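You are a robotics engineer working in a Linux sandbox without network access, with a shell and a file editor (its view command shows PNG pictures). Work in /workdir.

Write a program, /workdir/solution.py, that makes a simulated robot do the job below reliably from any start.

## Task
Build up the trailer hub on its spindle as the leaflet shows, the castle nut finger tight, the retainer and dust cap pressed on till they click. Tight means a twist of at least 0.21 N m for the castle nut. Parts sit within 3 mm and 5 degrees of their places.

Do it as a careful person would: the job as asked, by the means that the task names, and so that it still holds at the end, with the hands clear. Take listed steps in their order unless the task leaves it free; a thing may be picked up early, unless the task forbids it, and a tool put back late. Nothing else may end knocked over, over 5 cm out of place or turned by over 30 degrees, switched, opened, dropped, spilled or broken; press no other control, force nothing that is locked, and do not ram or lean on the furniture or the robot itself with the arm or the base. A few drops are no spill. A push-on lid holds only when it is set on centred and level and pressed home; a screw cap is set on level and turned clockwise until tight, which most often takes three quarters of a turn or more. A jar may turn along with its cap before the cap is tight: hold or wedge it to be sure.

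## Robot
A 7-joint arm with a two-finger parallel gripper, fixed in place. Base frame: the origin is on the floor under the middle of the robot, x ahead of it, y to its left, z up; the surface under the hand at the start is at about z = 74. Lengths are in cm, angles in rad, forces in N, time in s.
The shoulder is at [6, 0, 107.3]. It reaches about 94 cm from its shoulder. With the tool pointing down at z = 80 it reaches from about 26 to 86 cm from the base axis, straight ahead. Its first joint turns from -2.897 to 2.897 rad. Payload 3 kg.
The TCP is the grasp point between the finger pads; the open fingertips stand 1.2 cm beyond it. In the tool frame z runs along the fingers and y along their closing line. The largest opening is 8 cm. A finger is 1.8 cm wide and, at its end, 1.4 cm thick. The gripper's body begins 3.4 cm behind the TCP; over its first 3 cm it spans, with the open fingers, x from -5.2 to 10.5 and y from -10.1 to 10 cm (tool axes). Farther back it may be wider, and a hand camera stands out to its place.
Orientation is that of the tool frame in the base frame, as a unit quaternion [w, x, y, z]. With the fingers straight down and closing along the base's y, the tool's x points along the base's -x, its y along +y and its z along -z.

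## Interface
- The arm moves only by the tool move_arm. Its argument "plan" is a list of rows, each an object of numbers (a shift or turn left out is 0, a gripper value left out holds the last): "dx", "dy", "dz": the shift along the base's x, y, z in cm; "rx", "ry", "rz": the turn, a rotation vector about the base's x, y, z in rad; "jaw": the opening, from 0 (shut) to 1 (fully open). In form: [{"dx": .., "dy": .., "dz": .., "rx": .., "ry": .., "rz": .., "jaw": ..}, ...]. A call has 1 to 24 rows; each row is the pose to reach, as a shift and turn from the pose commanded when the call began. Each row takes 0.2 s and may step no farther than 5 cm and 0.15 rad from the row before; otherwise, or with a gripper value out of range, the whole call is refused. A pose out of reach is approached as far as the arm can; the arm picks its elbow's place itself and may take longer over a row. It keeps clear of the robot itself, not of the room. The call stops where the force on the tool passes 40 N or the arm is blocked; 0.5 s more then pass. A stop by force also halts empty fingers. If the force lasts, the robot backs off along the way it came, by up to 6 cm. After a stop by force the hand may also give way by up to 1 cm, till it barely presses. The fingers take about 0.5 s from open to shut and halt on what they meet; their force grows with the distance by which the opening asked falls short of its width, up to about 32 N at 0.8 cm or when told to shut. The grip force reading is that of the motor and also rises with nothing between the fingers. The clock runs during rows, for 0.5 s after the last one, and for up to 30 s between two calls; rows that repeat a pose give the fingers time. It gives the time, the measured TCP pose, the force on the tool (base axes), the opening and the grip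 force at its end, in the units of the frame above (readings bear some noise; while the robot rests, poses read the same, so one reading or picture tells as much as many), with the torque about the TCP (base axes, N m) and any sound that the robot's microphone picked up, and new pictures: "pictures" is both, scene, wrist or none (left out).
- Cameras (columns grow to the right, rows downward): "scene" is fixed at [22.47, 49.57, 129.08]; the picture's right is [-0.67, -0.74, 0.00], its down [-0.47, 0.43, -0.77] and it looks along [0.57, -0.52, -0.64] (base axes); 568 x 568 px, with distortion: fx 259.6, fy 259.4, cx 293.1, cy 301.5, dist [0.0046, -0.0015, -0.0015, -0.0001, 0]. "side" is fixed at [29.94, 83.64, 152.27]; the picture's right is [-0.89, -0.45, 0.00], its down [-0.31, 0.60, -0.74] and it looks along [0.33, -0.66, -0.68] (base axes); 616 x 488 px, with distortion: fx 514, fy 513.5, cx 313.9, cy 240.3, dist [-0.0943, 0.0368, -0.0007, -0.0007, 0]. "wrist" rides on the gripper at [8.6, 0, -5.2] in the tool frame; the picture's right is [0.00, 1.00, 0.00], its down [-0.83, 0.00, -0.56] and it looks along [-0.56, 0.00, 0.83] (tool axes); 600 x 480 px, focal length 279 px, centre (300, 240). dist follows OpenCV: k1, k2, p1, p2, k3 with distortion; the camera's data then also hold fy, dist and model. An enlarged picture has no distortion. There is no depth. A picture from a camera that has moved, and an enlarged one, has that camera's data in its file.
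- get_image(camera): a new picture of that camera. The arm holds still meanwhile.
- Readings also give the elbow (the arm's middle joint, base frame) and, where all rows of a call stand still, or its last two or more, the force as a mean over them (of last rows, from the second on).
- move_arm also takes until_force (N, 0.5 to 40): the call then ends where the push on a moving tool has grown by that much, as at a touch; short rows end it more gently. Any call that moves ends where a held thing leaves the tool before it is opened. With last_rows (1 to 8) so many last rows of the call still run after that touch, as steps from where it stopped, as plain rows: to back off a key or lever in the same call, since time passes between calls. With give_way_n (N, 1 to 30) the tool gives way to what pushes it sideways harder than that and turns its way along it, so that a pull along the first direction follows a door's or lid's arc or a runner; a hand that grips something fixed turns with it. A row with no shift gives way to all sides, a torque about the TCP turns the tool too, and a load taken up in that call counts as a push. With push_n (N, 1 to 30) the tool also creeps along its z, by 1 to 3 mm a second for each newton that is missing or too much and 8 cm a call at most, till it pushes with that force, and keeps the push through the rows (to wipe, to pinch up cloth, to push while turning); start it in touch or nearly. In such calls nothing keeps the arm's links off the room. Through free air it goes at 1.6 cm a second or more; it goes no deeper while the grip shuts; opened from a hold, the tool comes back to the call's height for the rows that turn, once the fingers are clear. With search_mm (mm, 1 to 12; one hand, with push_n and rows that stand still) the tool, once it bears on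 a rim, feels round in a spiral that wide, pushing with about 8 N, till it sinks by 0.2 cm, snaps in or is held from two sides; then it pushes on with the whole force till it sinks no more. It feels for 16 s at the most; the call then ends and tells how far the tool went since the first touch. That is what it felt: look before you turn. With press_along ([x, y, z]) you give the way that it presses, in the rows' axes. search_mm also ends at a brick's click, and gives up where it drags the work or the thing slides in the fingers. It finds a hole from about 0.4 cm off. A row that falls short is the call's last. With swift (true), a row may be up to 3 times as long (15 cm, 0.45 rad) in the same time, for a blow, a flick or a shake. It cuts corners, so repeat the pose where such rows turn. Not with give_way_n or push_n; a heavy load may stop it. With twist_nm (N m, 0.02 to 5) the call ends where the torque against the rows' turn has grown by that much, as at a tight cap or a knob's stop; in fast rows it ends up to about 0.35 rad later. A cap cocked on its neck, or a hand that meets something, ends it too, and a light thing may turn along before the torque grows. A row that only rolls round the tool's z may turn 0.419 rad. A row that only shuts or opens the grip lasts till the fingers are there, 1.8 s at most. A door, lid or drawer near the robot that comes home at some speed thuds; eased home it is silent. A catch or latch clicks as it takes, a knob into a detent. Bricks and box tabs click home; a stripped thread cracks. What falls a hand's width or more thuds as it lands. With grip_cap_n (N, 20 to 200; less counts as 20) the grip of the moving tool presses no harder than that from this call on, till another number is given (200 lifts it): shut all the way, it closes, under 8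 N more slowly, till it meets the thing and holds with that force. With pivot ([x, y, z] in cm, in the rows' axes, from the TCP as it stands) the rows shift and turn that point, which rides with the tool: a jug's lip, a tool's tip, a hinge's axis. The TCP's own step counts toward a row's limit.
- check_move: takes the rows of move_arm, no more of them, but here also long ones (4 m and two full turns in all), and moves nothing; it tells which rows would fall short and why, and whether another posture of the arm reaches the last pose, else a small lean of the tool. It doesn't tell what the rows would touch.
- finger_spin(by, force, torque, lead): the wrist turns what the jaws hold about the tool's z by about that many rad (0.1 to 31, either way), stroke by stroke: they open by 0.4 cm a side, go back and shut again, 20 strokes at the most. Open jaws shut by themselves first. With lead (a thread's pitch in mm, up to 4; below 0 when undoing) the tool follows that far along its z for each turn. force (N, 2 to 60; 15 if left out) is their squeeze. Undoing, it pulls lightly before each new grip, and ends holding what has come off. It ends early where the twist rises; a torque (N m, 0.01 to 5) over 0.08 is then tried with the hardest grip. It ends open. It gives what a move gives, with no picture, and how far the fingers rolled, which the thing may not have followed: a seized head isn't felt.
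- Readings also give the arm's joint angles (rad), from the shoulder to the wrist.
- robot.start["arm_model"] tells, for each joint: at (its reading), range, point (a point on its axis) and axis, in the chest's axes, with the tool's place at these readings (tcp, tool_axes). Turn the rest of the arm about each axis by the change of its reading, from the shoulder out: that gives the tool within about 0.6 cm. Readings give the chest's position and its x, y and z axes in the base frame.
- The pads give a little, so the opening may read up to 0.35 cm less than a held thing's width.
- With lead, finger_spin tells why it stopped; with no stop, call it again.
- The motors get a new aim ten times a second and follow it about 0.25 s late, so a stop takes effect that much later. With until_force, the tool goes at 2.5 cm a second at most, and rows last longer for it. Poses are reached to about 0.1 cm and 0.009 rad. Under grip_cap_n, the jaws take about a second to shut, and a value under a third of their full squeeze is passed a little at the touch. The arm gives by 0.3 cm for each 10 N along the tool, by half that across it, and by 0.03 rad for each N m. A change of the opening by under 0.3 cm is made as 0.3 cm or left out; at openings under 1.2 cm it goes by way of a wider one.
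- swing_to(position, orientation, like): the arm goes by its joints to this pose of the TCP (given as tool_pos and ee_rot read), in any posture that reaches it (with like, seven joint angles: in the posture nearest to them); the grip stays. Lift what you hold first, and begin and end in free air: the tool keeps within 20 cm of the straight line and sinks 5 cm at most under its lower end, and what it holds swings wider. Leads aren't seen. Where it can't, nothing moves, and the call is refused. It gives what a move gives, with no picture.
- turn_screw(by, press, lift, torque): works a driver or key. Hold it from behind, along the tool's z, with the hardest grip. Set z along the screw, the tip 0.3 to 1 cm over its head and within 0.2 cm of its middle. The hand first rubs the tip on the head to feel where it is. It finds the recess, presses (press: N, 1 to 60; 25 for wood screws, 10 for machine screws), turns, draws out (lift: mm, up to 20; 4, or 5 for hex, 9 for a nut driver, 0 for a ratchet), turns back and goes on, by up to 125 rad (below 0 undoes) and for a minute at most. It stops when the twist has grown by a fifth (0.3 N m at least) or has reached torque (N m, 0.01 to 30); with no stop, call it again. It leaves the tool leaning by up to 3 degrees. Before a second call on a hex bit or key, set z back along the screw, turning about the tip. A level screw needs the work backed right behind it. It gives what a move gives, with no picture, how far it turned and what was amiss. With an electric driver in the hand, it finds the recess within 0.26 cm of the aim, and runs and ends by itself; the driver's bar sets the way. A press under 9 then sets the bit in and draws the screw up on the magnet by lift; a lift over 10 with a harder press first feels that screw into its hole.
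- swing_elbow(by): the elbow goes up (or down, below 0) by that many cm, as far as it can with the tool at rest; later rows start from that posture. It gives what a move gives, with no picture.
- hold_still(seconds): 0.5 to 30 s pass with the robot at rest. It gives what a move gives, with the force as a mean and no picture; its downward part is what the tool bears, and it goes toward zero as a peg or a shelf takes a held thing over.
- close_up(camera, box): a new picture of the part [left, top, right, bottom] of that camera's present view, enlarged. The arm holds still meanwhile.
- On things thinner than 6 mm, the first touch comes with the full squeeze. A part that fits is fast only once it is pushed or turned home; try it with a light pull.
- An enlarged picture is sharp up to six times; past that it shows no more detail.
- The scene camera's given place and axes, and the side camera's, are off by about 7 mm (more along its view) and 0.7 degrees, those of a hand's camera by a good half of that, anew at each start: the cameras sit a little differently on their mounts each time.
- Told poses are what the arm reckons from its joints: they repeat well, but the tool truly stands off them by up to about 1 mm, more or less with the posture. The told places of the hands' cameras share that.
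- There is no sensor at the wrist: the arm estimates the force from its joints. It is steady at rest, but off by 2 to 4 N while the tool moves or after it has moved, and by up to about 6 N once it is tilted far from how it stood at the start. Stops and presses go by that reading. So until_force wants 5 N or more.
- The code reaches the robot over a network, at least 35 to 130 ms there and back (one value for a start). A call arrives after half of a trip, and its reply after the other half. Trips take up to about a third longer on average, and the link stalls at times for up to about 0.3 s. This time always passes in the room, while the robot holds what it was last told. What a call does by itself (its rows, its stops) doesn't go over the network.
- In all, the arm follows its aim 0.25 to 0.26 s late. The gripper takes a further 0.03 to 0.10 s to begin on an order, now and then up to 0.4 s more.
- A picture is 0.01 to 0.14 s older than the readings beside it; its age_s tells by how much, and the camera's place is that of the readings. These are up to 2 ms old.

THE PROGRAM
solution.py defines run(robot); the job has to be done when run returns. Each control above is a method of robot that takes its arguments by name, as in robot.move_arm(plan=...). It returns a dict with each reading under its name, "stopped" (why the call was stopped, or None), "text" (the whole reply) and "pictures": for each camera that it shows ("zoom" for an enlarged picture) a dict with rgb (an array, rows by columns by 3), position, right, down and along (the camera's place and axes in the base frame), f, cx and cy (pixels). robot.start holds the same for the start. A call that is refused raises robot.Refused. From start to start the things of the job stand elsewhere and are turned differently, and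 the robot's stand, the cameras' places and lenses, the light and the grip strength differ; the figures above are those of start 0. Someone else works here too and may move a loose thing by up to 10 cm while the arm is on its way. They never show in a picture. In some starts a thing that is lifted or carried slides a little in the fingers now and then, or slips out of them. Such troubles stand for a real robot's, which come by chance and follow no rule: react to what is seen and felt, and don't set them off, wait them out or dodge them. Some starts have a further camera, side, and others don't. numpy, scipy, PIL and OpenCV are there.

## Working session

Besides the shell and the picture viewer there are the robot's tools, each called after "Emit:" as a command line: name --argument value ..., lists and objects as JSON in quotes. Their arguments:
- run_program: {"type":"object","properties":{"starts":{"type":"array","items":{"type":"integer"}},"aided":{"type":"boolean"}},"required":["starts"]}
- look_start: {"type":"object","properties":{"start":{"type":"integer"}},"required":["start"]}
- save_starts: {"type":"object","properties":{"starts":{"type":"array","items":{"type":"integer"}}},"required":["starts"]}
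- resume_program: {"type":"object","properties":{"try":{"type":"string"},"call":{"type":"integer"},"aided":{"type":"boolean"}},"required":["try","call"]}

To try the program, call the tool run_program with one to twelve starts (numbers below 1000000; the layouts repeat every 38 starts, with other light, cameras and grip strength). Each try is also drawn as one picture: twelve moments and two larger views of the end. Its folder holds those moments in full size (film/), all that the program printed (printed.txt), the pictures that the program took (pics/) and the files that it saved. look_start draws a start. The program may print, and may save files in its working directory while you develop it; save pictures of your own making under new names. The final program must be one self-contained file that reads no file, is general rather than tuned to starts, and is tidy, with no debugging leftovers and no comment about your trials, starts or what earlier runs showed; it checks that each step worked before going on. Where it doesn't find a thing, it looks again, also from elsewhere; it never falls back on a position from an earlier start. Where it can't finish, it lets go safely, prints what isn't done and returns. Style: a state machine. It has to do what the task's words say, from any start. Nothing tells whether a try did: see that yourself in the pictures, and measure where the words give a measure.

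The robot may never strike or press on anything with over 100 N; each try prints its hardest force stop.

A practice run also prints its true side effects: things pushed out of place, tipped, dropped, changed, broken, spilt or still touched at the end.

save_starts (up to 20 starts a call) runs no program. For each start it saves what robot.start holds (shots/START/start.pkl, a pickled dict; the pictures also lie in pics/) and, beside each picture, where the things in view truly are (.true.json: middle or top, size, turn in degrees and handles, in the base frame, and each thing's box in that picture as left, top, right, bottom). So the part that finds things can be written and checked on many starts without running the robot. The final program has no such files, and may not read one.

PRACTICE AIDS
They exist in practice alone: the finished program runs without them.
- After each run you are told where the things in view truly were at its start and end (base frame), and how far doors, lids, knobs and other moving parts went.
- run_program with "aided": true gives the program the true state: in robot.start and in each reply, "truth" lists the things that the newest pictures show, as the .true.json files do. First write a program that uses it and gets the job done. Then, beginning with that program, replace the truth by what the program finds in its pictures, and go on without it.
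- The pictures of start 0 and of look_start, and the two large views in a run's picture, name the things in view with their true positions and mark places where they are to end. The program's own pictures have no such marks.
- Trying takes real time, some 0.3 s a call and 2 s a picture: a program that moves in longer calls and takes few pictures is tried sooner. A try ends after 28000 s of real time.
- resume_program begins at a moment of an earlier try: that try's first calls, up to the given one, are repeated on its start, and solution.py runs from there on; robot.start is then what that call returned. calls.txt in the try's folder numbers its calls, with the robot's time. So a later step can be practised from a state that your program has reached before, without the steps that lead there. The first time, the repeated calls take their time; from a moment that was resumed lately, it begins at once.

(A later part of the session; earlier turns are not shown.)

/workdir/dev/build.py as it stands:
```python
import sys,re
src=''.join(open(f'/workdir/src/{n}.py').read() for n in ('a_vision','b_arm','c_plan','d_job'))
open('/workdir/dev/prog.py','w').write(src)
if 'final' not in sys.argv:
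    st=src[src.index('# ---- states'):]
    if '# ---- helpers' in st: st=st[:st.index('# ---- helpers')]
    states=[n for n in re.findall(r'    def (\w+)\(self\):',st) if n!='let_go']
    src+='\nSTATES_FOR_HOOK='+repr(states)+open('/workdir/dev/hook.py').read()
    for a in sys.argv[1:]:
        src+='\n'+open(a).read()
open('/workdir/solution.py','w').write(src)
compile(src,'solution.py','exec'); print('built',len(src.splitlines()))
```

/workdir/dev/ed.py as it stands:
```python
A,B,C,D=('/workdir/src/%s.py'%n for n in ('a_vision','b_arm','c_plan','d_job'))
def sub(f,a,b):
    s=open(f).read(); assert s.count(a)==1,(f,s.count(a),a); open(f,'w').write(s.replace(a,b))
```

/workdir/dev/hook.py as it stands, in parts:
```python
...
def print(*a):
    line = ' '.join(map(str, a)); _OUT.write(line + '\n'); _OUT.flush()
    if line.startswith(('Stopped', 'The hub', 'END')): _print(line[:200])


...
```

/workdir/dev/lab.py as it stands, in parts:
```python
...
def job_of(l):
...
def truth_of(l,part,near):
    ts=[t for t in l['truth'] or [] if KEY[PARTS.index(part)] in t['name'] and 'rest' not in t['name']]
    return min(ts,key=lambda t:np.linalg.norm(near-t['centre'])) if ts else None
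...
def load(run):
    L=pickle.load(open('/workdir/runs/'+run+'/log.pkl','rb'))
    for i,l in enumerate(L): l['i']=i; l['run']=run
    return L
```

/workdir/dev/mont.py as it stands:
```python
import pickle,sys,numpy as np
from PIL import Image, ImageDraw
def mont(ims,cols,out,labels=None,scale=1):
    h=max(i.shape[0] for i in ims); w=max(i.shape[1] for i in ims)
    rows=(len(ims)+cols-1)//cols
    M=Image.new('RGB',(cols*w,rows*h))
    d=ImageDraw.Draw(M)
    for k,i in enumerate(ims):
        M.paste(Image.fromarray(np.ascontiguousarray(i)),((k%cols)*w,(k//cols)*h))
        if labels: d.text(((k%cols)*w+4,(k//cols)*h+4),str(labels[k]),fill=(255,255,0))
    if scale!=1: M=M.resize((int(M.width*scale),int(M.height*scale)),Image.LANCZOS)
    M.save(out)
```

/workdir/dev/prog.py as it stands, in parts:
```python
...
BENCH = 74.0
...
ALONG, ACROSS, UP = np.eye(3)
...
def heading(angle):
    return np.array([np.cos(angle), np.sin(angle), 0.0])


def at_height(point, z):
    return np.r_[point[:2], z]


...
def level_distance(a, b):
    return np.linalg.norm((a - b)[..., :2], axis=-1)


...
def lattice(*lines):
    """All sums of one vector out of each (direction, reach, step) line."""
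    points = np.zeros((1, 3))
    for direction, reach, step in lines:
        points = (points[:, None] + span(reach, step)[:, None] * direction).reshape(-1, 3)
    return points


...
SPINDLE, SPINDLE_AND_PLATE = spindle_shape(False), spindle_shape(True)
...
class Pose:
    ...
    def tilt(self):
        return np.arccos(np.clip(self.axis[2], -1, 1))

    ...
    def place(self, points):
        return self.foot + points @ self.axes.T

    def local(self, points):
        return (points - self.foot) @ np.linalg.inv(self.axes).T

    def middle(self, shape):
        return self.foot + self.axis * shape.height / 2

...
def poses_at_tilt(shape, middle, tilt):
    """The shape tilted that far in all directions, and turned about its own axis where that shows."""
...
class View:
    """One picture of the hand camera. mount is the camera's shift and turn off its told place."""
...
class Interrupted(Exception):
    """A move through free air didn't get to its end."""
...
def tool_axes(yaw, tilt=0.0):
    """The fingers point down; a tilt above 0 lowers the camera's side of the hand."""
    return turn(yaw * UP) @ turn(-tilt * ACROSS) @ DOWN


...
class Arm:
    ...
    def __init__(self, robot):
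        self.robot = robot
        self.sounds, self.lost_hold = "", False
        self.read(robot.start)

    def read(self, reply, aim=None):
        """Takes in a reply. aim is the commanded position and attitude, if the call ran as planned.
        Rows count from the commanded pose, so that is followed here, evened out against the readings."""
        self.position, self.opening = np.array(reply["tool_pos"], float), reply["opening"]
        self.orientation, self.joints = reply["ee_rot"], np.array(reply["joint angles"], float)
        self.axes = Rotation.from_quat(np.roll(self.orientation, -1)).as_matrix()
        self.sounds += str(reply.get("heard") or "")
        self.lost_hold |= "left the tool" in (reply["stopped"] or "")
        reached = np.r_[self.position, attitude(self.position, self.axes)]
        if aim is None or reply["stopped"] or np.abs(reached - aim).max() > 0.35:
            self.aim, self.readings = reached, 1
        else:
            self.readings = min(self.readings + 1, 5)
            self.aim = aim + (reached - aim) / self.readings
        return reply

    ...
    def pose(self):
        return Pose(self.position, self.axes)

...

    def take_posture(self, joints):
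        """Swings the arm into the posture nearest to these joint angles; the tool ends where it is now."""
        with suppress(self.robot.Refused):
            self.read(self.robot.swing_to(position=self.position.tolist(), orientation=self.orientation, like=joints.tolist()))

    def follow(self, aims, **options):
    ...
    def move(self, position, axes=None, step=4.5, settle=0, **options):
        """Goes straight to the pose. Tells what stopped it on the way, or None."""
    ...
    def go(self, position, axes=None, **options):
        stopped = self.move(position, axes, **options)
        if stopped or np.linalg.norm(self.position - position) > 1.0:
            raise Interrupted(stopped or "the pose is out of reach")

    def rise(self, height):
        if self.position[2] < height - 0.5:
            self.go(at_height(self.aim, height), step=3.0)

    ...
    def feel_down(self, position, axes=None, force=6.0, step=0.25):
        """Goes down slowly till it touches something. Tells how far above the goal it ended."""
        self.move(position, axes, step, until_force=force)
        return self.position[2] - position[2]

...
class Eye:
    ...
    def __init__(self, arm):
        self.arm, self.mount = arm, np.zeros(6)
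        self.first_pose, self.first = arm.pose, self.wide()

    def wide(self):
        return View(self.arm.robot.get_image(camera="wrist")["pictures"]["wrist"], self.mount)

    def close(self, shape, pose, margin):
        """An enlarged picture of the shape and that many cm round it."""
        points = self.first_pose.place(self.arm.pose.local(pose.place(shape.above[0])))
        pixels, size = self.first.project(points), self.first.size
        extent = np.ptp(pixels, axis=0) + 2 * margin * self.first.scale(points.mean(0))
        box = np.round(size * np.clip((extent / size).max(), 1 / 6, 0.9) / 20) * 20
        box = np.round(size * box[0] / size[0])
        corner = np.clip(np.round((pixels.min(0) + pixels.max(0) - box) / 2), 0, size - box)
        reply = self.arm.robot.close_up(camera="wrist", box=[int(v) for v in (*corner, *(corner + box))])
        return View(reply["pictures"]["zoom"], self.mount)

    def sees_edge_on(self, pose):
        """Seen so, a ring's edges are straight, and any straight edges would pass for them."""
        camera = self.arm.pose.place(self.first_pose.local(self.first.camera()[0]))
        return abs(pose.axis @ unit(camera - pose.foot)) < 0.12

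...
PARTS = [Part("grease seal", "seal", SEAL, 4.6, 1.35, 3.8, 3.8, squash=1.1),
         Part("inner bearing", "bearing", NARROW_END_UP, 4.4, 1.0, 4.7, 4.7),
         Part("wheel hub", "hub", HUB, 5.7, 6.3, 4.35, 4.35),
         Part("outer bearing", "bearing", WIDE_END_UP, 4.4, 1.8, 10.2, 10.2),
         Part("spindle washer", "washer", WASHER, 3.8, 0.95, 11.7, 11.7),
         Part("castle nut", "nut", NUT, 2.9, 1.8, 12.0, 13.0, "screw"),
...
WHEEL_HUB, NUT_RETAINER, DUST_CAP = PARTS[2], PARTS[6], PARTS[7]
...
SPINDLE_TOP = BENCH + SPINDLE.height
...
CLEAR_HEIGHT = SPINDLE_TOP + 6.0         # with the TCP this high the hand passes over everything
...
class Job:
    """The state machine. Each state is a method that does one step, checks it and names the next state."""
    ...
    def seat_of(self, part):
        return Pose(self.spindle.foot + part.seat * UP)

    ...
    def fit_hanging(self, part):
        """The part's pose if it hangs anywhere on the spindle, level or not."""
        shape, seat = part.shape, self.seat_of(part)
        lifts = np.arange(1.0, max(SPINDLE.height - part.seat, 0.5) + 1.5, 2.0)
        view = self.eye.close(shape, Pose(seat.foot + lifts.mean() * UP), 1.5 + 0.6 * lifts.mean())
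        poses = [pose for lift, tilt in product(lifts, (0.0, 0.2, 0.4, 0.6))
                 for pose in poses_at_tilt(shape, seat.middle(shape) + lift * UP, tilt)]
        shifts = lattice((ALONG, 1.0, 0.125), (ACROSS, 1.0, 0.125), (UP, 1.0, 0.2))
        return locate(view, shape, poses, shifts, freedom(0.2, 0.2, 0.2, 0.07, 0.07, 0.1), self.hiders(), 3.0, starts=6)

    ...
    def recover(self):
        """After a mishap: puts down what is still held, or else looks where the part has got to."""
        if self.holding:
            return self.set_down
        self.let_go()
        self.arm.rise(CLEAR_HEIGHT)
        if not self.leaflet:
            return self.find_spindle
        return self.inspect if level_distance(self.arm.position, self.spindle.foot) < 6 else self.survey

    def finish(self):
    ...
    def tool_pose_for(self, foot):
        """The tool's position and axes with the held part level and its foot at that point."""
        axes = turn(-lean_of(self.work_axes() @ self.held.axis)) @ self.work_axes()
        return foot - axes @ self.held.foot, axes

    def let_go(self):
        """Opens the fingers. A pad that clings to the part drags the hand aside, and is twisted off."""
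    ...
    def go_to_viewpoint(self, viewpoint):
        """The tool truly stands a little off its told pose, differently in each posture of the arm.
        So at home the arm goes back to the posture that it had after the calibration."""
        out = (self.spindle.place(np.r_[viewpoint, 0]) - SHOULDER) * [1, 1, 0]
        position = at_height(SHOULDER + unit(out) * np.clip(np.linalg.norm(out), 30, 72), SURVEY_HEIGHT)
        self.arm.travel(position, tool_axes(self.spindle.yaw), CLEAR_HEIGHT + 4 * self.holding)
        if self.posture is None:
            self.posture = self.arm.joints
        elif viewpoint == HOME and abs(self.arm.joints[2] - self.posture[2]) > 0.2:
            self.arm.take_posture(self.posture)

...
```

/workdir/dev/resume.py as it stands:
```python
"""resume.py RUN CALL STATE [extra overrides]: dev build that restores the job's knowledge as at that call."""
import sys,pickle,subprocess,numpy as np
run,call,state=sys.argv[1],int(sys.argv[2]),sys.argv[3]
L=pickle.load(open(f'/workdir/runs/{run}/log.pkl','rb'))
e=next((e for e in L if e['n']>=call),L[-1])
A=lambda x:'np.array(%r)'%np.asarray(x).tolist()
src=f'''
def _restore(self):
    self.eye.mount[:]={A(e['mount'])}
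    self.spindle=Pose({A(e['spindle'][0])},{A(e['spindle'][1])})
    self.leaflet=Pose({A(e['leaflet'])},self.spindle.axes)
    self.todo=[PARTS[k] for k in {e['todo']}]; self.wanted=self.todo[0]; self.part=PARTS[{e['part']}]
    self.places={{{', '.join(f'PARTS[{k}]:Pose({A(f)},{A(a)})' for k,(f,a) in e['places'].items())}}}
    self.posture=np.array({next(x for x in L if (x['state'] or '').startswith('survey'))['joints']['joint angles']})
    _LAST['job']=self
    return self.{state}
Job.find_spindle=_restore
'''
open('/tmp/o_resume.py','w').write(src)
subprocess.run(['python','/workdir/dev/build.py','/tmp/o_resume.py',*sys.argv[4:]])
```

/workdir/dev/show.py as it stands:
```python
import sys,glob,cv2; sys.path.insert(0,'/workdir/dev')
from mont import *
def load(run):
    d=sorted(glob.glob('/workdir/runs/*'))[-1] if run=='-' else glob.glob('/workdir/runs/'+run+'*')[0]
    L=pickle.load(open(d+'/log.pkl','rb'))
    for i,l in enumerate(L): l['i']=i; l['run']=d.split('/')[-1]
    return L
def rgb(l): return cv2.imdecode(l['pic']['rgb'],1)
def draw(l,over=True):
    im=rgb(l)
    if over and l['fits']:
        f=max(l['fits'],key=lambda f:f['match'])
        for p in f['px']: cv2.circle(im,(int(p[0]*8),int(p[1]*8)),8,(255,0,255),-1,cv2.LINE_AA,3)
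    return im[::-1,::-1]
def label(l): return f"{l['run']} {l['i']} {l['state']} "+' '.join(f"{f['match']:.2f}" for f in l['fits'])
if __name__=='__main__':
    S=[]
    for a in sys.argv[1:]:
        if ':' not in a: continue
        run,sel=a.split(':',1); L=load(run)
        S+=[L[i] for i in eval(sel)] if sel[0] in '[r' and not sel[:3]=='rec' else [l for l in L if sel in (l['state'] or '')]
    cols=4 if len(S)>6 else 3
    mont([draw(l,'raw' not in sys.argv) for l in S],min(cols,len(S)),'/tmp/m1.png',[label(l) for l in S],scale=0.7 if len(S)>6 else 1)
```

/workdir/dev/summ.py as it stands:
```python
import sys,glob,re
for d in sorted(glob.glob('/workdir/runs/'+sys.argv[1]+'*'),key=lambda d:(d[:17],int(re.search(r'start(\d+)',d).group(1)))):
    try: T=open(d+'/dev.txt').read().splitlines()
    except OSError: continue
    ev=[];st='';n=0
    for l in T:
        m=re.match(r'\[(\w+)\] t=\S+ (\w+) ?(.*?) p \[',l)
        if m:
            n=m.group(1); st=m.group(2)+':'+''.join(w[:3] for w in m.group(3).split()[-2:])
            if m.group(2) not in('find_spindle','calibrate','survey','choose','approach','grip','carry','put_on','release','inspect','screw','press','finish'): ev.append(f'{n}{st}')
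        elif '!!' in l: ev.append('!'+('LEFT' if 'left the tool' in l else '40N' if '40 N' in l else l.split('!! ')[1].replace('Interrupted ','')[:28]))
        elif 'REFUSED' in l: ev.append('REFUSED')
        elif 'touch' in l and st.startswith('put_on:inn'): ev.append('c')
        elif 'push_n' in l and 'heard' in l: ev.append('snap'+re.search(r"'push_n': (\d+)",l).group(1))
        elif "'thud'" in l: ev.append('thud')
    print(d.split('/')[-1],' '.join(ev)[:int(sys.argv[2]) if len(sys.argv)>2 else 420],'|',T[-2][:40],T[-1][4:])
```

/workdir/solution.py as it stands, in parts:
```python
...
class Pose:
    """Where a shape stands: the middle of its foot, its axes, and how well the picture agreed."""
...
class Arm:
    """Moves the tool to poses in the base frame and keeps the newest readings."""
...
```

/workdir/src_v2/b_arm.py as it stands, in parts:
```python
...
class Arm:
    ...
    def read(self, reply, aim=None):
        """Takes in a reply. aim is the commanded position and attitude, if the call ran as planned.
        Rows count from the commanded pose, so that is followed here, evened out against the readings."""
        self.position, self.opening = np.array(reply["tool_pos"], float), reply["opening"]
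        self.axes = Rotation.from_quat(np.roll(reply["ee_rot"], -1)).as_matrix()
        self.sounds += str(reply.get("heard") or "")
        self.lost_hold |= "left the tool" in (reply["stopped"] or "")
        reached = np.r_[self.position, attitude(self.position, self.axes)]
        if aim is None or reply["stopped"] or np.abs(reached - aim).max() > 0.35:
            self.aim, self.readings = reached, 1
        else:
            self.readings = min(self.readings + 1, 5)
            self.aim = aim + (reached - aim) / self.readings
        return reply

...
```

```bash
cd /workdir && python - <<'E'
import pickle,glob,numpy as np
P=np.array([pickle.load(open(f,'rb'))['tool_pos'] for f in glob.glob('shots/*/start.pkl')]); print(len(P),P.min(0),P.max(0))
import sys; sys.path.insert(0,'dev')
from ed import *
sub(B,'''        self.sounds, self.lost_hold = "", False
        self.read(robot.start)
''','''        self.sounds, self.lost_hold, self.stuck = "", False, False
        self.read(robot.start)
        self.first_pose, self.first_joints = self.pose, self.joints
''')
sub(B,'''        self.orientation, self.joints = reply["ee_rot"], np.array(reply["joint angles"], float)
        self.axes = Rotation.from_quat(np.roll(self.orientation, -1)).as_matrix()
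''','''        self.axes = Rotation.from_quat(np.roll(reply["ee_rot"], -1)).as_matrix()
        self.joints = np.array(reply["joint angles"], float)
''')
sub(B,'''    def take_posture(self, joints):
        """Swings the arm into the posture nearest to these joint angles; the tool ends where it is now."""
        with suppress(self.robot.Refused):
            self.read(self.robot.swing_to(position=self.position.tolist(), orientation=self.orientation, like=joints.tolist()))
''','''    def swing(self, pose, joints):
        """Swings the arm to the pose, in the posture nearest to these joint angles, if there is a way."""
        orientation = np.roll(Rotation.from_matrix(pose.axes).as_quat(), 1)
        with suppress(self.robot.Refused):
            self.read(self.robot.swing_to(position=pose.foot.tolist(), orientation=orientation.tolist(),
                                          like=joints.tolist()))
''')
sub(B,'''        if stopped or np.linalg.norm(self.position - position) > 1.0:
            raise Interrupted(stopped or "the pose is out of reach")
''','''        self.stuck = not stopped and np.linalg.norm(self.position - position) > 1.0
        if stopped or self.stuck:
            raise Interrupted(stopped or "the pose is out of reach")

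    def unwind(self, height):
        """Frees the arm from a posture in which it can't go on: up, level, and back to how it began."""
        self.move(at_height(self.position, max(self.position[2], height)), step=3.0)
        self.move(self.position, tool_axes(self.aim[5]))
        self.move(at_height(self.position, height + 15))
        if self.position[2] > height + 4:
            self.swing(self.first_pose, self.first_joints)
''')
sub(B,'''        self.arm, self.mount = arm, np.zeros(6)
        self.first_pose, self.first = arm.pose, self.wide()
''','''        self.arm, self.mount = arm, np.zeros(6)
        self.first = self.wide()
''')
sub(B,'''points = self.first_pose.place(''','''points = self.arm.first_pose.place(''')
sub(B,'''self.arm.pose.place(self.first_pose.local(''','''self.arm.pose.place(self.arm.first_pose.local(''')
sub(D,'''            self.arm.take_posture(self.posture)''','''            self.arm.swing(self.arm.pose, self.posture)''')
sub(D,'''        if self.holding:
            return self.set_down
        self.let_go()
        self.arm.rise(CLEAR_HEIGHT)
        if not self.leaflet:
            return self.find_spindle
        return self.inspect if level_distance(self.arm.position, self.spindle.foot) < 6 else self.survey
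''','''        where = self.arm.position
        if not self.holding:
            self.let_go()
        if self.arm.stuck:
            self.arm.unwind(CLEAR_HEIGHT)
        if self.holding:
            return self.set_down
        self.arm.rise(CLEAR_HEIGHT)
        if not self.leaflet:
            return self.find_spindle
        return self.inspect if level_distance(where, self.spindle.foot) < 6 else self.survey
''')
s=open('dev/resume.py').read()
s=s.replace("e=next((e for e in L if e['n']>=call),L[-1])","off=sum(1 for _ in open(f'/workdir/runs/{run}/calls.txt'))-max(x['n'] for x in L); off=int(__import__('os').environ.get('OFF',0))\ne=next((e for e in L if e['n']>=call-off),L[-1])")
s=s.replace("    _LAST['job']=self\n","    _LAST['job']=self\n    if self.arm.first_pose.foot[2]<105: self.eye.first=View({**self.robot.get_image(camera='wrist')['pictures']['wrist']},self.eye.mount); self.arm.home=1\n") if 0 else s
open('dev/resume.py','w').write(s)
E
python dev/resume.py 061_start55 135 survey
```

```text
20 [ 29.11 -18.11 105.39] [ 53.59  45.04 115.5 ]
built 1629
```

Emit:
resume_program --try "061_start55" --call 135 --aided true

```text
start 55: the program ran to its end; ended at 698 s after 193 calls; force stops 0; side effects: none; picture: runs/079_start55/film.png
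truly, at the start (base frame, cm): grease seal middle [44.2, 42.8, 74.4], turned 52.0 degrees; taper bearing middle [74.1, 55.8, 74.7], turned 160.0 degrees; wheel hub middle [72.3, 36.4, 78.0], turned -109.0 degrees; taper bearing middle [49.6, 17.8, 74.8], turned 110.0 degrees; spindle washer middle [67.9, 5.0, 75.7], turned 106.0 degrees; castle nut middle [49.6, 31.8, 74.9], turned -158.0 degrees; nut retainer middle [47.6, 3.2, 74.5], turned -28.0 degrees; dust cap middle [67.9, 21.6, 75.6], turned -107.0 degrees; washer rest middle [67.9, 5.0, 74.8], turned 16.0 degrees
truly, at the end (base frame, cm): grease seal middle [63.0, 35.0, 78.2], turned 44.0 degrees; taper bearing middle [63.0, 35.0, 79.5], turned -21.0 degrees; wheel hub middle [63.0, 35.0, 82.4], turned 119.0 degrees; taper bearing middle [63.0, 35.0, 85.0], turned 116.0 degrees; spindle washer middle [63.0, 35.0, 85.9], turned 129.0 degrees; castle nut middle [63.0, 35.0, 86.9], turned -107.0 degrees; nut retainer middle [63.0, 35.0, 88.0], turned -1.0 degrees; dust cap middle [63.0, 35.0, 87.4], turned -155.0 degrees; leaflet middle [95.2, 34.3, 87.3], turned -90.0 degrees
The hub is built up.
END t 697.5 calls 193 pictures 43 cpu 99
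```

```bash
cd /workdir; python dev/summ.py 079 1500; sed -n 14,50p runs/079_start55/dev.txt | cut -c1-170
```

```text
079_start55 15set_down:innbea c snap30 snap20 | The hub is built up. t 697.5 calls 193 pictures 43 cpu 99
[15] t=288.8 set_down inner bearing p [49.67 33.29 77.71] op 4.3 held [0.41 0.   0.58] [-0.57 -0.   -0.82]
      19 move_arm {'until_force': 6} p [38.28, 37.28, 75.48] F [1.4, -0.8, 3.2] op 4.29 {"row 14: touch; the commanded pose now lies on the row's line, as far
[22] t=301.6 survey inner bearing p [37.3  36.21 78.09] op 6.69
    fit[7] NARROW_END_UP [38.14 37.15 74.13] tilt 0.0 m 0.83 err [-0.06  0.05  0.18] true tilt 0
[26] t=306.2 choose inner bearing p [ 38.97  35.1  110.04] op 6.69
[26] t=306.2 approach inner bearing p [ 38.97  35.1  110.04] op 6.69
    fit[8] NARROW_END_UP [38.13 37.17 73.96] tilt 0.0 m 0.91 err [-0.07  0.07  0.01] true tilt 0
    grasp roll -0.00 tilt -0.00 shift [0.   0.   0.25] cost 0.0 direct True
[30] t=312.7 grip inner bearing p [38.11 37.17 82.15] op 6.38
    fit[9] NARROW_END_UP [38.14 37.15 73.94] tilt 0.0 m 0.94 err [-0.06  0.05 -0.01] true tilt 0
      34 move_arm {'until_force': 6} p [38.12, 37.11, 75.23] F [1.0, -0.9, 0.7] op 6.38 {"row 7: touch; the commanded pose now lies on the row's line, as far 
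[36] t=322.5 carry inner bearing p [38.09 37.14 77.22] op 4.27 held [-0.03  0.    1.29] [-0. -0. -1.]
    fit[10] NARROW_END_UP [63.07 35.1  90.74] tilt 0.3 m 0.88 err [-0.03  0.   -0.11] true tilt 0
[39] t=326.4 put_on inner bearing p [63.08 35.07 92.04] op 4.27 held [-0.01  0.03  1.3 ] [-0.01 -0.   -1.  ]
      41 move_arm {'until_force': 6} p [62.97, 35.04, 86.41] F [-1.0, 0.9, 1.3] op 4.26 {"row 13: touch; the commanded pose now lies on the row's line, as far
    fit[11] NARROW_END_UP [62.98 35.09 85.1 ] tilt 1.9 m 0.88 err [-0.    0.1  -0.05] true tilt 2
[44] t=337.9 release inner bearing p [62.93 35.04 84.14] op 4.26 held [-0.03  0.03  1.31] [-0.03  0.   -1.  ]
[46] t=339.8 inspect inner bearing p [62.94 35.04 84.16] op 6.66
    fit[12] NARROW_END_UP [62.95 35.06 78.79] tilt 1.0 m 0.97 err [-0.04  0.07  0.04] true tilt 1
[49] t=342.2 survey inner bearing p [62.94 34.98 94.15] op 6.66
[51] t=345.0 choose inner bearing p [ 38.89  35.07 109.99] op 6.66
[51] t=345.0 approach wheel hub p [ 38.89  35.07 109.99] op 6.66
    fit[14] HUB [47.07 53.42 73.96] tilt 0.0 m 0.89 err [-0.03  0.02 -0.04] true tilt 0
    grasp roll 0.07 tilt -0.00 shift [0.  0.  2.3] cost 0.0 direct True
[55] t=351.4 grip wheel hub p [47.06 53.32 87.27] op 7.66
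    fit[15] HUB [47.07 53.43 73.96] tilt 0.0 m 0.93 err [-0.03  0.03 -0.04] true tilt 0
[61] t=362.2 carry wheel hub p [47.12 53.39 82.2 ] op 5.7 held [-0.02 -0.02  6.26] [-0.  0. -1.]
    fit[16] HUB [63.04 35.09 90.08] tilt 0.5 m 0.94 err [ 0.02  0.02 -0.12] true tilt 0
[64] t=366.1 put_on wheel hub p [63.01 35.07 96.33] op 5.7 held [-0.05  0.04  6.25] [ 0.  0. -1.]
      68 move_arm {'until_force': 6} p [62.96, 35.0, 84.57] F [-1.1, -0.4, -2.9] op 5.7 {"row 2: touch; the commanded pose now lies on the row's line, as far 
[68] t=379.5 release wheel hub p [62.96 35.   84.57] op 5.7 held [-0.05  0.04  6.25] [ 0.  0. -1.]
[70] t=381.3 inspect wheel hub p [62.96 35.   84.59] op 8.0
    fit[17] HUB [62.95 35.04 78.31] tilt 0.2 m 0.87 err [-0.04  0.04 -0.09] true tilt 0
[73] t=383.8 survey wheel hub p [63.04 35.08 94.12] op 8.0
[75] t=387.8 choose wheel hub p [ 39.    35.05 110.03] op 8.0
[75] t=387.8 approach outer bearing p [ 39.    35.05 110.03] op 8.0
    fit[19] WIDE_END_UP [49.56 17.86 73.97] tilt 0.0 m 0.90 err [-0.04  0.06 -0.08] true tilt 180
```

```bash
cd /workdir && cat > /tmp/x.py <<'E'
def run(robot):
    np.set_printoptions(precision=2,suppress=True)
    a=Arm(robot); a.first_pose=Pose(np.array([44.37,17.25,110.5]),tool_axes(0)); a.first_joints=np.array([0.405,-0.412,0.0155,2.4075,0.007,1.147,0.416])
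    print('before',a.position,a.joints); a.unwind(CLEAR_HEIGHT); print('after',a.position,a.joints)
E
python dev/build.py final && cat /tmp/x.py >> solution.py
```

```text
built 1493
```

Emit:
resume_program --try "075_start55" --call 159

```text
start 55: the program ran to its end; ended at 336 s after 4 calls; force stops 0; side effects: none; picture: runs/080_start55/film.png
truly, at the start (base frame, cm): grease seal middle [44.2, 42.8, 74.4], turned 52.0 degrees; taper bearing middle [74.1, 55.8, 74.7], turned 160.0 degrees; wheel hub middle [72.3, 36.4, 78.0], turned -109.0 degrees; taper bearing middle [49.6, 17.8, 74.8], turned 110.0 degrees; spindle washer middle [67.9, 5.0, 75.7], turned 106.0 degrees; castle nut middle [49.6, 31.8, 74.9], turned -158.0 degrees; nut retainer middle [47.6, 3.2, 74.5], turned -28.0 degrees; dust cap middle [67.9, 21.6, 75.6], turned -107.0 degrees; washer rest middle [67.9, 5.0, 74.8], turned 16.0 degrees
truly, at the end (base frame, cm): grease seal middle [62.9, 35.2, 78.8], turned 37.0 degrees; taper bearing middle [38.0, 34.8, 74.7], turned -48.0 degrees; wheel hub middle [47.1, 53.4, 78.0], turned 147.0 degrees; taper bearing middle [49.6, 17.8, 74.8], turned 110.0 degrees; spindle washer middle [67.9, 5.0, 75.7], turned 106.0 degrees; castle nut middle [49.5, 31.3, 74.9], turned -160.0 degrees; nut retainer middle [47.6, 3.2, 74.5], turned -28.0 degrees; dust cap middle [67.9, 21.6, 75.6], turned -107.0 degrees; washer rest middle [67.9, 5.0, 74.8], turned 16.0 degrees
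before [37.34 34.59 98.12] [ 2.85  0.52 -1.89  2.63  0.62  0.48  0.25]
after [ 44.35  17.24 110.53] [ 0.4  -0.41  0.02  2.41  0.01  1.14  0.41]
```

```bash
cd /workdir && cat > dev/o_fault.py <<'E'

FAULTS={3:[0.9],4:[1.0],5:[0.0,'half',0.6],6:[0.7,0.0],7:[0.9,0.0]}
_put_on=Job.put_on
def _faulty(self):
    todo=FAULTS.get(PARTS.index(self.part))
    if not todo: return _put_on(self)
    f=todo.pop(0); a=self.arm; print(f'   !! Interrupted FAULT{f}')
    if f=='half':
        nxt=_put_on(self); a.read(self.robot.finger_spin(by=12,force=15,torque=0.35,lead=1.5)); self.let_go(); return self.inspect
    top=max([SPINDLE_TOP]+[self.seat_of(o).foot[2]+o.shape.height for o in self.fitted])
    mid=self.spindle.foot+f*heading(2.0+PARTS.index(self.part))
    a.go(*self.tool_pose_for(at_height(mid,top+0.8)),step=1.0,settle=1)
    p,ax=self.tool_pose_for(at_height(mid,BENCH+self.part.touch+0.1))
    a.feel_down(at_height(p,max(p[2],self.floor)),ax)
    self.let_go()
    return self.recover
Job.put_on=_faulty
E
OFF=135 python dev/resume.py 079_start55 210 choose dev/o_fault.py; sed -n 209,211p runs/079_start55/calls.txt
```

```text
built 1647
209 387.8 s move_arm
210 387.9 s get_image
211 389.9 s move_arm
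```

Emit:
resume_program --try "079_start55" --call 210 --aided true

```text
start 55: the program crashed; ended at 1159 s after 193 calls; force stops 1, the hardest at 40 N; side effects: none; picture: runs/081_start55/film.png
truly, at the start (base frame, cm): grease seal middle [44.2, 42.8, 74.4], turned 52.0 degrees; taper bearing middle [74.1, 55.8, 74.7], turned 160.0 degrees; wheel hub middle [72.3, 36.4, 78.0], turned -109.0 degrees; taper bearing middle [49.6, 17.8, 74.8], turned 110.0 degrees; spindle washer middle [67.9, 5.0, 75.7], turned 106.0 degrees; castle nut middle [49.6, 31.8, 74.9], turned -158.0 degrees; nut retainer middle [47.6, 3.2, 74.5], turned -28.0 degrees; dust cap middle [67.9, 21.6, 75.6], turned -107.0 degrees; washer rest middle [67.9, 5.0, 74.8], turned 16.0 degrees
truly, at the end (base frame, cm): grease seal middle [63.0, 35.0, 78.2], turned 29.0 degrees; taper bearing middle [63.0, 35.0, 81.0], turned -104.0 degrees; wheel hub middle [47.2, 53.5, 78.0], turned 146.0 degrees; taper bearing middle [63.0, 35.0, 79.5], turned 140.0 degrees; spindle washer middle [67.9, 5.0, 75.7], turned 106.0 degrees; castle nut middle [49.5, 31.4, 74.9], turned -160.0 degrees; nut retainer middle [47.6, 3.2, 74.5], turned -28.0 degrees; dust cap middle [67.9, 21.5, 75.6], turned -107.0 degrees; leaflet middle [95.2, 34.3, 87.3], turned -90.0 degrees; washer rest middle [67.9, 5.0, 74.8], turned 16.0 degrees
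END t 1034.8 calls 193 pictures 85 cpu 733
Traceback (most recent call last):
  File "solution.py", line 1614, in run
    job.run()
    ~~~~~~~^^
  File "solution.py", line 953, in run
    state = state()
  File "solution.py", line 1597, in state
    return f(self)
  File "solution.py", line 1205, in hunt
    poses = [self.sight_loose([part], Pose(spot), 1.8)[1] for spot in spots]
             ~~~~~~~~~~~~~~~~^^^^^^^^^^^^^^^^^^^^^^^^^
  File "solution.py", line 1066, in sight_loose
    view, point = self.eye.close(shape, guess, reach + (3.5 if shape is WASHER else 1.0)), guess.middle(shape)
                  ~~~~~~~~~~~~~~^^^^^^^^^^^^^^^^^^^^^^^^^^^^^^^^^^^^^^^^^^^^^^^^^^^^^^^^^
  File "solution.py", line 640, in close
    reply = self.arm.robot.close_up(camera="wrist", box=[int(v) for v in (*corner, *(corner + box))])
  File "solution.py", line 1531, in call
    if _tm.process_time() > CPU_GUARD: raise SystemError('cpu guard')
                                       ^^^^^^^^^^^^^^^^^^^^^^^^^^^^^^
SystemError: cpu guard
```

```bash
cd /workdir; python dev/summ.py 081 2500; grep -A14 FAULT runs/081_start55/dev.txt | grep -v "^--" | cut -c1-150 | head -150
```

```text
081_start55 !FAULT0.9 thud 18recover:outbea 44set_down:outbea 99set_down:outbea 153hunt:outbea |     fallen[84] WIDE_END_UP [64.23 31.6   t 1034.8 calls 193 pictures 85 cpu 733
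   !! Interrupted FAULT0.9
      16 move_arm {'until_force': 6.0} p [63.25, 34.21, 88.91] F [0.2, 0.5, 2.0] op 4.3 {"row 7: touch; the commanded pose now lies on the row's line,
      17 move_arm {} p [63.24, 34.22, 88.9] F [-0.8, 1.0, 1.4] op 5.41 {'heard': 'thud'}
[18] t=412.5 recover outer bearing p [63.25 34.22 88.91] op 6.7
[20] t=414.4 inspect outer bearing p [63.23 34.21 93.04] op 6.7
    fit[4] WIDE_END_UP [62.99 35.09 83.93] tilt 0.7 m 0.28 err [-9.4   6.99  9.88] true tilt 180
    fit[5] WIDE_END_UP [62.91 35.57 85.03] tilt 32.0 m 0.21 err [-9.57  7.08 10.87] true tilt 180
    fit[6] WIDE_END_UP [62.95 35.13 83.88] tilt 0.5 m 0.27 err [-9.45  7.04  9.83] true tilt 180
    fit[7] WIDE_END_UP [62.25 35.44 84.95] tilt 40.2 m 0.17 err [-9.76  7.05 10.73] true tilt 180
    fit[8] WIDE_END_UP [62.98 35.05 84.  ] tilt 0.8 m 0.23 err [-9.42  6.96  9.95] true tilt 180
    fit[9] WIDE_END_UP [63.17 35.5  85.89] tilt 34.6 m 0.17 err [-9.66  7.43 11.7 ] true tilt 180
[29] t=437.3 survey outer bearing p [63.   35.02 94.15] op 6.7
    fit[11] WIDE_END_UP [40.08 34.57 74.01] tilt 0.0 m 0.60 err [-0.02 -0.03  0.06] true tilt 0
    fit[12] WIDE_END_UP [72.23 28.11 74.03] tilt 0.0 m 0.83 err [-0.17  0.01 -0.02] true tilt 180
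    leaflet [22. -0.  0.]
```

```bash
cd /workdir && grep "^\[" runs/061_start76/dev.txt | grep -n "choose\|outer" | sed -n 5,22p | cut -c1-90
```

```text
31:[111] t=156.6 choose inner bearing p [ 44.05  24.99 109.95] op 6.66
36:[133] t=189.2 choose spindle washer p [ 44.01  24.97 110.03] op 6.08
41:[152] t=222.1 choose wheel hub p [ 44.08  24.96 110.02] op 8.01
49:[179] t=271.2 choose wheel hub p [ 44.03  24.91 109.97] op 8.01
50:[179] t=271.2 approach outer bearing p [ 44.03  24.91 109.97] op 8.01
51:[183] t=276.8 grip outer bearing p [52.83 20.37 82.78] op 6.4
52:[192] t=290.0 recover outer bearing p [60.67 22.71 92.1 ] op 0.0 held [ 0.02 -0.    1.8
53:[194] t=292.0 survey outer bearing p [60.67 22.72 93.06] op 6.68
54:[197] t=294.1 choose outer bearing p [ 44.03  24.91 109.95] op 6.68
55:[197] t=294.1 approach outer bearing p [ 44.03  24.91 109.95] op 6.68
56:[201] t=299.5 grip outer bearing p [58.53 21.88 82.89] op 6.4
57:[207] t=307.9 set_down outer bearing p [58.56 21.9  77.71] op 4.29 held [ 0.85 -0.    1
58:[214] t=319.8 survey outer bearing p [48.01 31.77 78.4 ] op 6.71
59:[219] t=324.2 choose outer bearing p [ 44.03  24.96 110.06] op 6.71
60:[219] t=324.2 approach outer bearing p [ 44.03  24.96 110.06] op 6.71
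61:[223] t=330.1 grip outer bearing p [49.17 32.51 82.81] op 6.4
62:[229] t=338.8 carry outer bearing p [49.29 32.53 77.78] op 4.29 held [ 0.03 -0.    1.83
63:[232] t=342.3 put_on outer bearing p [68.04 24.92 92.14] op 4.29 held [ 0.02 -0.04  1.8
```

```bash
cd /workdir && python dev/resume.py 061_start76 219 choose dev/o_fault.py
```

```text
built 1647
```

Emit:
resume_program --try "061_start76" --call 219 --aided true

```text
start 76: the program crashed; ended at 325 s after 1 calls; force stops 0; side effects: hub inner was dropped, not set down; hub outer was dropped, not set down; hub body was dropped, not set down; picture: runs/082_start76/film.png
truly, at the start (base frame, cm): grease seal middle [65.9, 40.1, 74.4], turned -76.0 degrees; taper bearing middle [54.8, 38.3, 74.7], turned -135.0 degrees; wheel hub middle [78.3, 21.4, 78.0], turned 174.0 degrees; taper bearing middle [53.0, 20.4, 74.8], turned 64.0 degrees; spindle washer middle [68.8, 8.3, 75.7], turned 73.0 degrees; castle nut middle [72.1, 47.2, 74.9], turned 79.0 degrees; nut retainer middle [51.6, 10.5, 74.5], turned 12.0 degrees; dust cap middle [79.3, 34.3, 75.6], turned 13.0 degrees
truly, at the end (base frame, cm): 
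END t None calls 1 pictures 1 cpu 1
Traceback (most recent call last):
  File "solution.py", line 1614, in run
    job.run()
    ~~~~~~~^^
  File "solution.py", line 953, in run
    state = state()
  File "solution.py", line 1597, in state
    return f(self)
  File "solution.py", line 1227, in choose
    self.part, free = self.wanted, self.grasp_of(self.wanted, movable)
                                   ~~~~~~~~~~~~~^^^^^^^^^^^^^^^^^^^^^^
  File "solution.py", line 1023, in grasp_of
    place, surroundings = self.places[part], self.surroundings((part, *without), fitted)
                          ~~~~~~~~~~~^^^^^^
KeyError: Part(name='outer bearing', look='bearing', shape=<<run_path>.Shape object at 0x7fdbff957350>, width=4.4, grip=1.8, seat=10.2, touch=10.2, fitting='slip', squash=0.0, slant=0.0)
```

```bash
cd /workdir; python dev/summ.py 082 2500; grep -A9 FAULT runs/082_start76/dev.txt | grep -v "^--" | cut -c1-140 | head -120
```

```text
082_start76  | [1] t=None choose outer bearing p [ 44.0 t None calls 1 pictures 1 cpu 1
```

```bash
cd /workdir && python dev/resume.py 061_start76 219 survey dev/o_fault.py
```

```text
built 1647
```

Emit:
resume_program --try "061_start76" --call 219 --aided true

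```text
start 76: the program crashed; ended at 1732 s after 410 calls; force stops 0; side effects: hub inner was dropped, not set down; hub outer was dropped, not set down; hub body was dropped, not set down; picture: runs/083_start76/film.png
truly, at the start (base frame, cm): grease seal middle [65.9, 40.1, 74.4], turned -76.0 degrees; taper bearing middle [54.8, 38.3, 74.7], turned -135.0 degrees; wheel hub middle [78.3, 21.4, 78.0], turned 174.0 degrees; taper bearing middle [53.0, 20.4, 74.8], turned 64.0 degrees; spindle washer middle [68.8, 8.3, 75.7], turned 73.0 degrees; castle nut middle [72.1, 47.2, 74.9], turned 79.0 degrees; nut retainer middle [51.6, 10.5, 74.5], turned 12.0 degrees; dust cap middle [79.3, 34.3, 75.6], turned 13.0 degrees
truly, at the end (base frame, cm): wheel hub middle [68.0, 25.0, 82.4], turned 20.0 degrees; taper bearing middle [68.0, 25.1, 85.0], turned 155.0 degrees; spindle washer middle [68.0, 25.0, 85.9], turned -35.0 degrees; castle nut middle [68.0, 25.0, 86.9], turned 39.0 degrees; nut retainer middle [67.3, 26.1, 87.5], turned -17.0 degrees; dust cap middle [79.3, 34.3, 75.6], turned 13.0 degrees; washer rest middle [68.8, 8.3, 74.8], turned -17.0 degrees; leaflet middle [100.6, 30.0, 87.3], turned -90.0 degrees
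END t 1621.5 calls 410 pictures 127 cpu 728
Traceback (most recent call last):
  File "solution.py", line 1614, in run
    job.run()
    ~~~~~~~^^
  File "solution.py", line 953, in run
    state = state()
  File "solution.py", line 1597, in state
    return f(self)
  File "solution.py", line 1205, in hunt
    poses = [self.sight_loose([part], Pose(spot), 1.8)[1] for spot in spots]
             ~~~~~~~~~~~~~~~~^^^^^^^^^^^^^^^^^^^^^^^^^
  File "solution.py", line 1066, in sight_loose
    view, point = self.eye.close(shape, guess, reach + (3.5 if shape is WASHER else 1.0)), guess.middle(shape)
                  ~~~~~~~~~~~~~~^^^^^^^^^^^^^^^^^^^^^^^^^^^^^^^^^^^^^^^^^^^^^^^^^^^^^^^^^
  File "solution.py", line 640, in close
    reply = self.arm.robot.close_up(camera="wrist", box=[int(v) for v in (*corner, *(corner + box))])
  File "solution.py", line 1531, in call
    if _tm.process_time() > CPU_GUARD: raise SystemError('cpu guard')
                                       ^^^^^^^^^^^^^^^^^^^^^^^^^^^^^^
SystemError: cpu guard
```

```bash
cd /workdir; python dev/summ.py 083 2500; grep -A9 FAULT runs/083_start76/dev.txt | grep -v "^--" | cut -c1-140 | head -120
```

```text
083_start76 !FAULT0.9 21recover:outbea 29take_off:outbea 37set_down:outbea !FAULT1.0 87recover:spiwas 95take_off:spiwas 102set_down:spiwas 156set_down:casnut !FAULT0.0 184recover:casnut 188take_off:casnut !FAULThalf 209take_off:casnut !FAULT0.6 226recover:casnut 234take_off:casnut 243set_down:casnut !FAULT0.7 306recover:nutret 392hunt:nutret |     fallen[126] RETAINER [67.76 20.02 82 t 1621.5 calls 410 pictures 127 cpu 728
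   !! Interrupted FAULT0.9
      19 move_arm {'until_force': 6.0} p [68.34, 24.17, 88.9] F [-1.1, 2.5, -1.4] op 4.29 {"row 5: touch; the commanded pose now lies on the
[21] t=351.4 recover outer bearing p [68.34 24.18 88.91] op 6.71
[23] t=353.1 inspect outer bearing p [68.3  24.16 93.15] op 6.71
    fit[6] WIDE_END_UP [67.91 24.89 84.74] tilt 0.6 m 0.35 err [-0.39  0.8  -2.11] true tilt 165
    fit[7] WIDE_END_UP [68.3  24.22 86.83] tilt 14.7 m 0.94 err [ 0.07 -0.05 -0.04] true tilt 165
    fit[8] WIDE_END_UP [68.15 24.91 84.52] tilt 0.4 m 0.30 err [-0.15  0.8  -2.33] true tilt 165
    fit[9] WIDE_END_UP [68.34 24.19 86.84] tilt 14.3 m 0.94 err [ 0.11 -0.08 -0.04] true tilt 165
[29] t=364.2 take_off outer bearing p [68.02 24.9  94.1 ] op 6.71
[37] t=383.8 set_down outer bearing p [68.4  24.01 89.62] op 4.37 held [ 0.2  -0.    0.81] [-0.25  0.   -0.97]
   !! Interrupted FAULT1.0
      85 move_arm {'until_force': 6.0} p [69.06, 24.77, 88.41] F [1.9, 1.0, -0.6] op 3.64 {"row 7: touch; the commanded pose now lies on the
[87] t=457.8 recover spindle washer p [69.07 24.76 88.4 ] op 6.14
[89] t=459.6 inspect spindle washer p [69.05 24.75 93.08] op 6.14
    fit[20] WASHER [67.9  25.07 85.46] tilt 1.1 m 0.37 err [-1.1   0.27 -1.49] true tilt 19
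    fit[21] WASHER [68.97 24.71 86.95] tilt 18.7 m 0.97 err [ 0.02 -0.1  -0.01] true tilt 19
    fit[22] WASHER [68.13 24.89 86.42] tilt 0.9 m 0.33 err [-0.87  0.09 -0.53] true tilt 19
    fit[23] WASHER [69.03 24.64 86.93] tilt 19.3 m 0.80 err [ 0.08 -0.17 -0.03] true tilt 19
[95] t=467.5 take_off spindle washer p [68.04 24.93 94.12] op 6.14
[102] t=483.4 set_down spindle washer p [69.87 24.45 89.76] op 3.56 held [-0.38  0.    1.2 ] [-0.16 -0.   -0.99]
   !! Interrupted FAULT0.0
[184] t=600.9 recover castle nut p [68.08 25.03 88.96] op 5.2
[186] t=602.6 inspect castle nut p [68.04 25.02 93.13] op 5.2
    fit[41] NUT [68.   24.94 86.81] tilt 0.3 m 0.96 err [ 0.   -0.06  0.  ] true tilt 0
[188] t=603.8 take_off castle nut p [68.01 24.97 94.13] op 5.2
      195 finger_spin {'by': -31, 'force': 15, 'torque': 1.0499999999999998, 'lead': -1.5} p [68.03, 24.95, 89.08] F [0.0, 1.5, -0.6] op 4.3
      196 finger_spin {'by': -31, 'force': 15, 'torque': 1.0499999999999998, 'lead': -1.5} p [68.04, 25.02, 89.85] F [0.0, 1.6, -2.1] op 2.4
[198] t=726.8 carry castle nut p [68.02 25.01 91.91] op 2.42 held [ 0.03 -0.    1.79] [-0.01  0.   -1.  ]
    fit[42] NUT [68.11 24.89 89.61] tilt 0.6 m 0.87 err [ 0.01 -0.1  -0.1 ] true tilt 1
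   !! Interrupted FAULThalf
[201] t=734.0 put_on castle nut p [68.02 24.89 92.16] op 2.42 held [-0.08 -0.03  2.55] [-0.01  0.01 -1.  ]
      203 move_arm {'until_force': 6} p [67.92, 24.96, 89.35] F [0.5, 1.8, 1.2] op 2.42 {"row 6: touch; the commanded pose now lies on the r
      204 finger_spin {'by': 12, 'force': 15, 'torque': 0.35, 'lead': 1.5} p [67.99, 24.96, 89.05] F [-0.7, 1.9, -1.8] op 3.85 {'fingers rol
[206] t=787.9 inspect castle nut p [67.99 24.97 89.05] op 5.15
    fit[43] NUT [68.02 24.94 86.48] tilt 0.2 m 0.97 err [ 0.03 -0.05 -0.03] true tilt 0
[209] t=790.9 take_off castle nut p [68.05 24.98 94.15] op 5.15
      216 finger_spin {'by': -31, 'force': 15, 'torque': 1.0499999999999998, 'lead': -1.5} p [67.98, 25.04, 89.15] F [-1.3, 1.1, -1.5] op 2.
[218] t=850.3 carry castle nut p [67.99 25.02 91.15] op 2.81 held [ 0.   -0.    1.82] [-0.  0. -1.]
    fit[44] NUT [68.04 24.9  90.24] tilt 0.9 m 0.91 err [ 0.06 -0.09 -0.07] true tilt 1
   !! Interrupted FAULT0.6
[226] t=863.7 recover castle nut p [68.45 25.31 88.92] op 5.2
[228] t=865.4 inspect castle nut p [68.41 25.35 93.1 ] op 5.2
    fit[45] NUT [67.93 24.86 87.15] tilt 0.6 m 0.18 err [-0.66 -0.84  0.44] true tilt 34
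    fit[46] NUT [68.29 25.26 86.84] tilt 34.2 m 0.97 err [ 0.01 -0.06 -0.03] true tilt 34
    fit[47] NUT [68.09 25.02 86.73] tilt 0.1 m 0.24 err [-0.51 -0.68  0.02] true tilt 34
    fit[48] NUT [68.32 25.23 86.81] tilt 34.4 m 0.96 err [ 0.05 -0.09 -0.05] true tilt 34
[234] t=879.0 take_off castle nut p [68.01 24.92 94.13] op 5.2
      241 finger_spin {'by': -31, 'force': 15, 'torque': 1.0499999999999998, 'lead': -1.5} p [67.98, 25.15, 88.68] F [-0.9, 0.1, -1.4] op 2.
[243] t=918.8 set_down castle nut p [67.99 25.12 90.7 ] op 2.81 held [ 0.56 -0.    0.8 ] [-0.57  0.   -0.82]
   !! Interrupted FAULT0.7
[306] t=1143.7 recover nut retainer p [67.97 25.67 89.27] op 5.64
[308] t=1145.5 inspect nut retainer p [67.92 25.67 93.12] op 5.64
    fit[62] RETAINER [68.1  24.86 87.49] tilt 0.3 m 0.20 err [ 0.8  -1.24  0.51] true tilt 53
    fit[63] RETAINER [67.35 25.55 87.5 ] tilt 33.8 m 0.32 err [-0.18 -0.37  0.43] true tilt 53
    fit[64] RETAINER [68.07 25.06 88.  ] tilt 1.2 m 0.27 err [ 0.76 -1.04  1.02] true tilt 53
    fit[65] RETAINER [68.13 24.72 87.5 ] tilt 39.1 m 0.48 err [ 0.9  -1.7   0.41] true tilt 53
    fit[66] RETAINER [67.95 24.85 87.55] tilt 0.7 m 0.29 err [ 0.66 -1.26  0.57] true tilt 53
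    fit[67] RETAINER [68.22 25.27 87.56] tilt 33.6 m 0.36 err [ 1.13 -1.03  0.49] true tilt 53
[317] t=1174.5 survey nut retainer p [68.09 24.97 94.09] op 5.64
```

```bash
cd /workdir && python - <<'E'
import sys; sys.path.insert(0,'dev')
from ed import *
sub(D,'''        """The part's pose if it hangs anywhere on the spindle, level or not."""
        shape, seat = part.shape, self.seat_of(part)
        lifts = np.arange(1.0, max(SPINDLE.height - part.seat, 0.5) + 1.5, 2.0)
        view = self.eye.close(shape, Pose(seat.foot + lifts.mean() * UP), 1.5 + 0.6 * lifts.mean())
        poses = [pose for lift, tilt in product(lifts, (0.0, 0.2, 0.4, 0.6))
                 for pose in poses_at_tilt(shape, seat.middle(shape) + lift * UP, tilt)]
        shifts = lattice((ALONG, 1.0, 0.125), (ACROSS, 1.0, 0.125), (UP, 1.0, 0.2))
''','''        """The part's pose if it hangs anywhere on the spindle, level or not. On the hub it may lie at any tilt."""
        shape, seat = part.shape, self.seat_of(part)
        reach, steepest = (1.5, max(shape.tilts[0])) if WHEEL_HUB in self.fitted else (1.0, 0.6)
        lifts = np.arange(0.2, max(SPINDLE.height - part.seat, 1.0) + 1.5, 2.0)
        view = self.eye.close(shape, Pose(seat.foot + lifts.mean() * UP), 0.5 + reach + 0.6 * lifts.mean())
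        poses = [pose for lift, tilt in product(lifts, np.arange(0, steepest + 0.01, np.pi / 16))
                 for pose in poses_at_tilt(shape, seat.middle(shape) + lift * UP, tilt)]
        shifts = lattice((ALONG, reach, 0.125), (ACROSS, reach, 0.125), (UP, 1.0, 0.2))
''')
E
python dev/build.py; cat > /tmp/t5.py <<'E'
import sys; sys.path.insert(0,'/workdir/dev')
from lab import *
cases=[('083_start76',i) for i in (63,65,67,7,9,21,23,46,48)]+[('061_start55',22),('061_start55',24),('081_start55',5)]
for run,i in cases[int(sys.argv[1])::2]:
    l=load(run)[i]; j,v=job_of(l); t0=time.time(); p=j.fit_hanging(j.part); t=truth_of(l,j.part,p.middle(j.part.shape))
    print(run,i,j.part.name,'m %.2f tilt %.0f'%(p.match,np.degrees(p.tilt)),t and (t['tilt'],p.middle(j.part.shape)-t['centre']),'t %.0f'%(time.time()-t0),flush=True)
E
python /tmp/t5.py 0 & python /tmp/t5.py 1; wait; python dev/show.py "083_start76:[63,65,67]" raw
```

```text
built 1618
083_start76 63 nut retainer m 0.92 tilt 53 (53, array([ 0.  , -0.09,  0.08])) t 96
083_start76 65 nut retainer m 0.94 tilt 54 (53, array([ 0.13, -0.51,  0.44])) t 96
083_start76 67 nut retainer m 0.90 tilt 53 (53, array([0.06, 0.01, 0.09])) t 94
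083_start76 7 outer bearing m 0.93 tilt 15 (165, array([ 0.07, -0.05, -0.04])) t 163
083_start76 21 spindle washer m 0.60 tilt 19 (19, array([-1.23,  0.34, -1.56])) t 51
083_start76 9 outer bearing m 0.93 tilt 14 (165, array([ 0.11, -0.08, -0.03])) t 166
083_start76 23 spindle washer m 0.89 tilt 19 (19, array([ 0.08, -0.16, -0.04])) t 43
083_start76 46 castle nut m 0.95 tilt 34 (34, array([ 0.02, -0.06, -0.03])) t 118
061_start55 22 grease seal m 0.85 tilt 14 (14, array([-0.11,  0.02,  0.15])) t 17
083_start76 48 castle nut m 0.32 tilt 145 (34, array([-1.55, -1.64, -1.01])) t 114
061_start55 24 grease seal m 0.49 tilt 8 (14, array([-0.02, -0.09,  0.48])) t 24
081_start55 5 outer bearing m 0.22 tilt 65 (180, array([-11.07,   7.62,  10.86])) t 113
```

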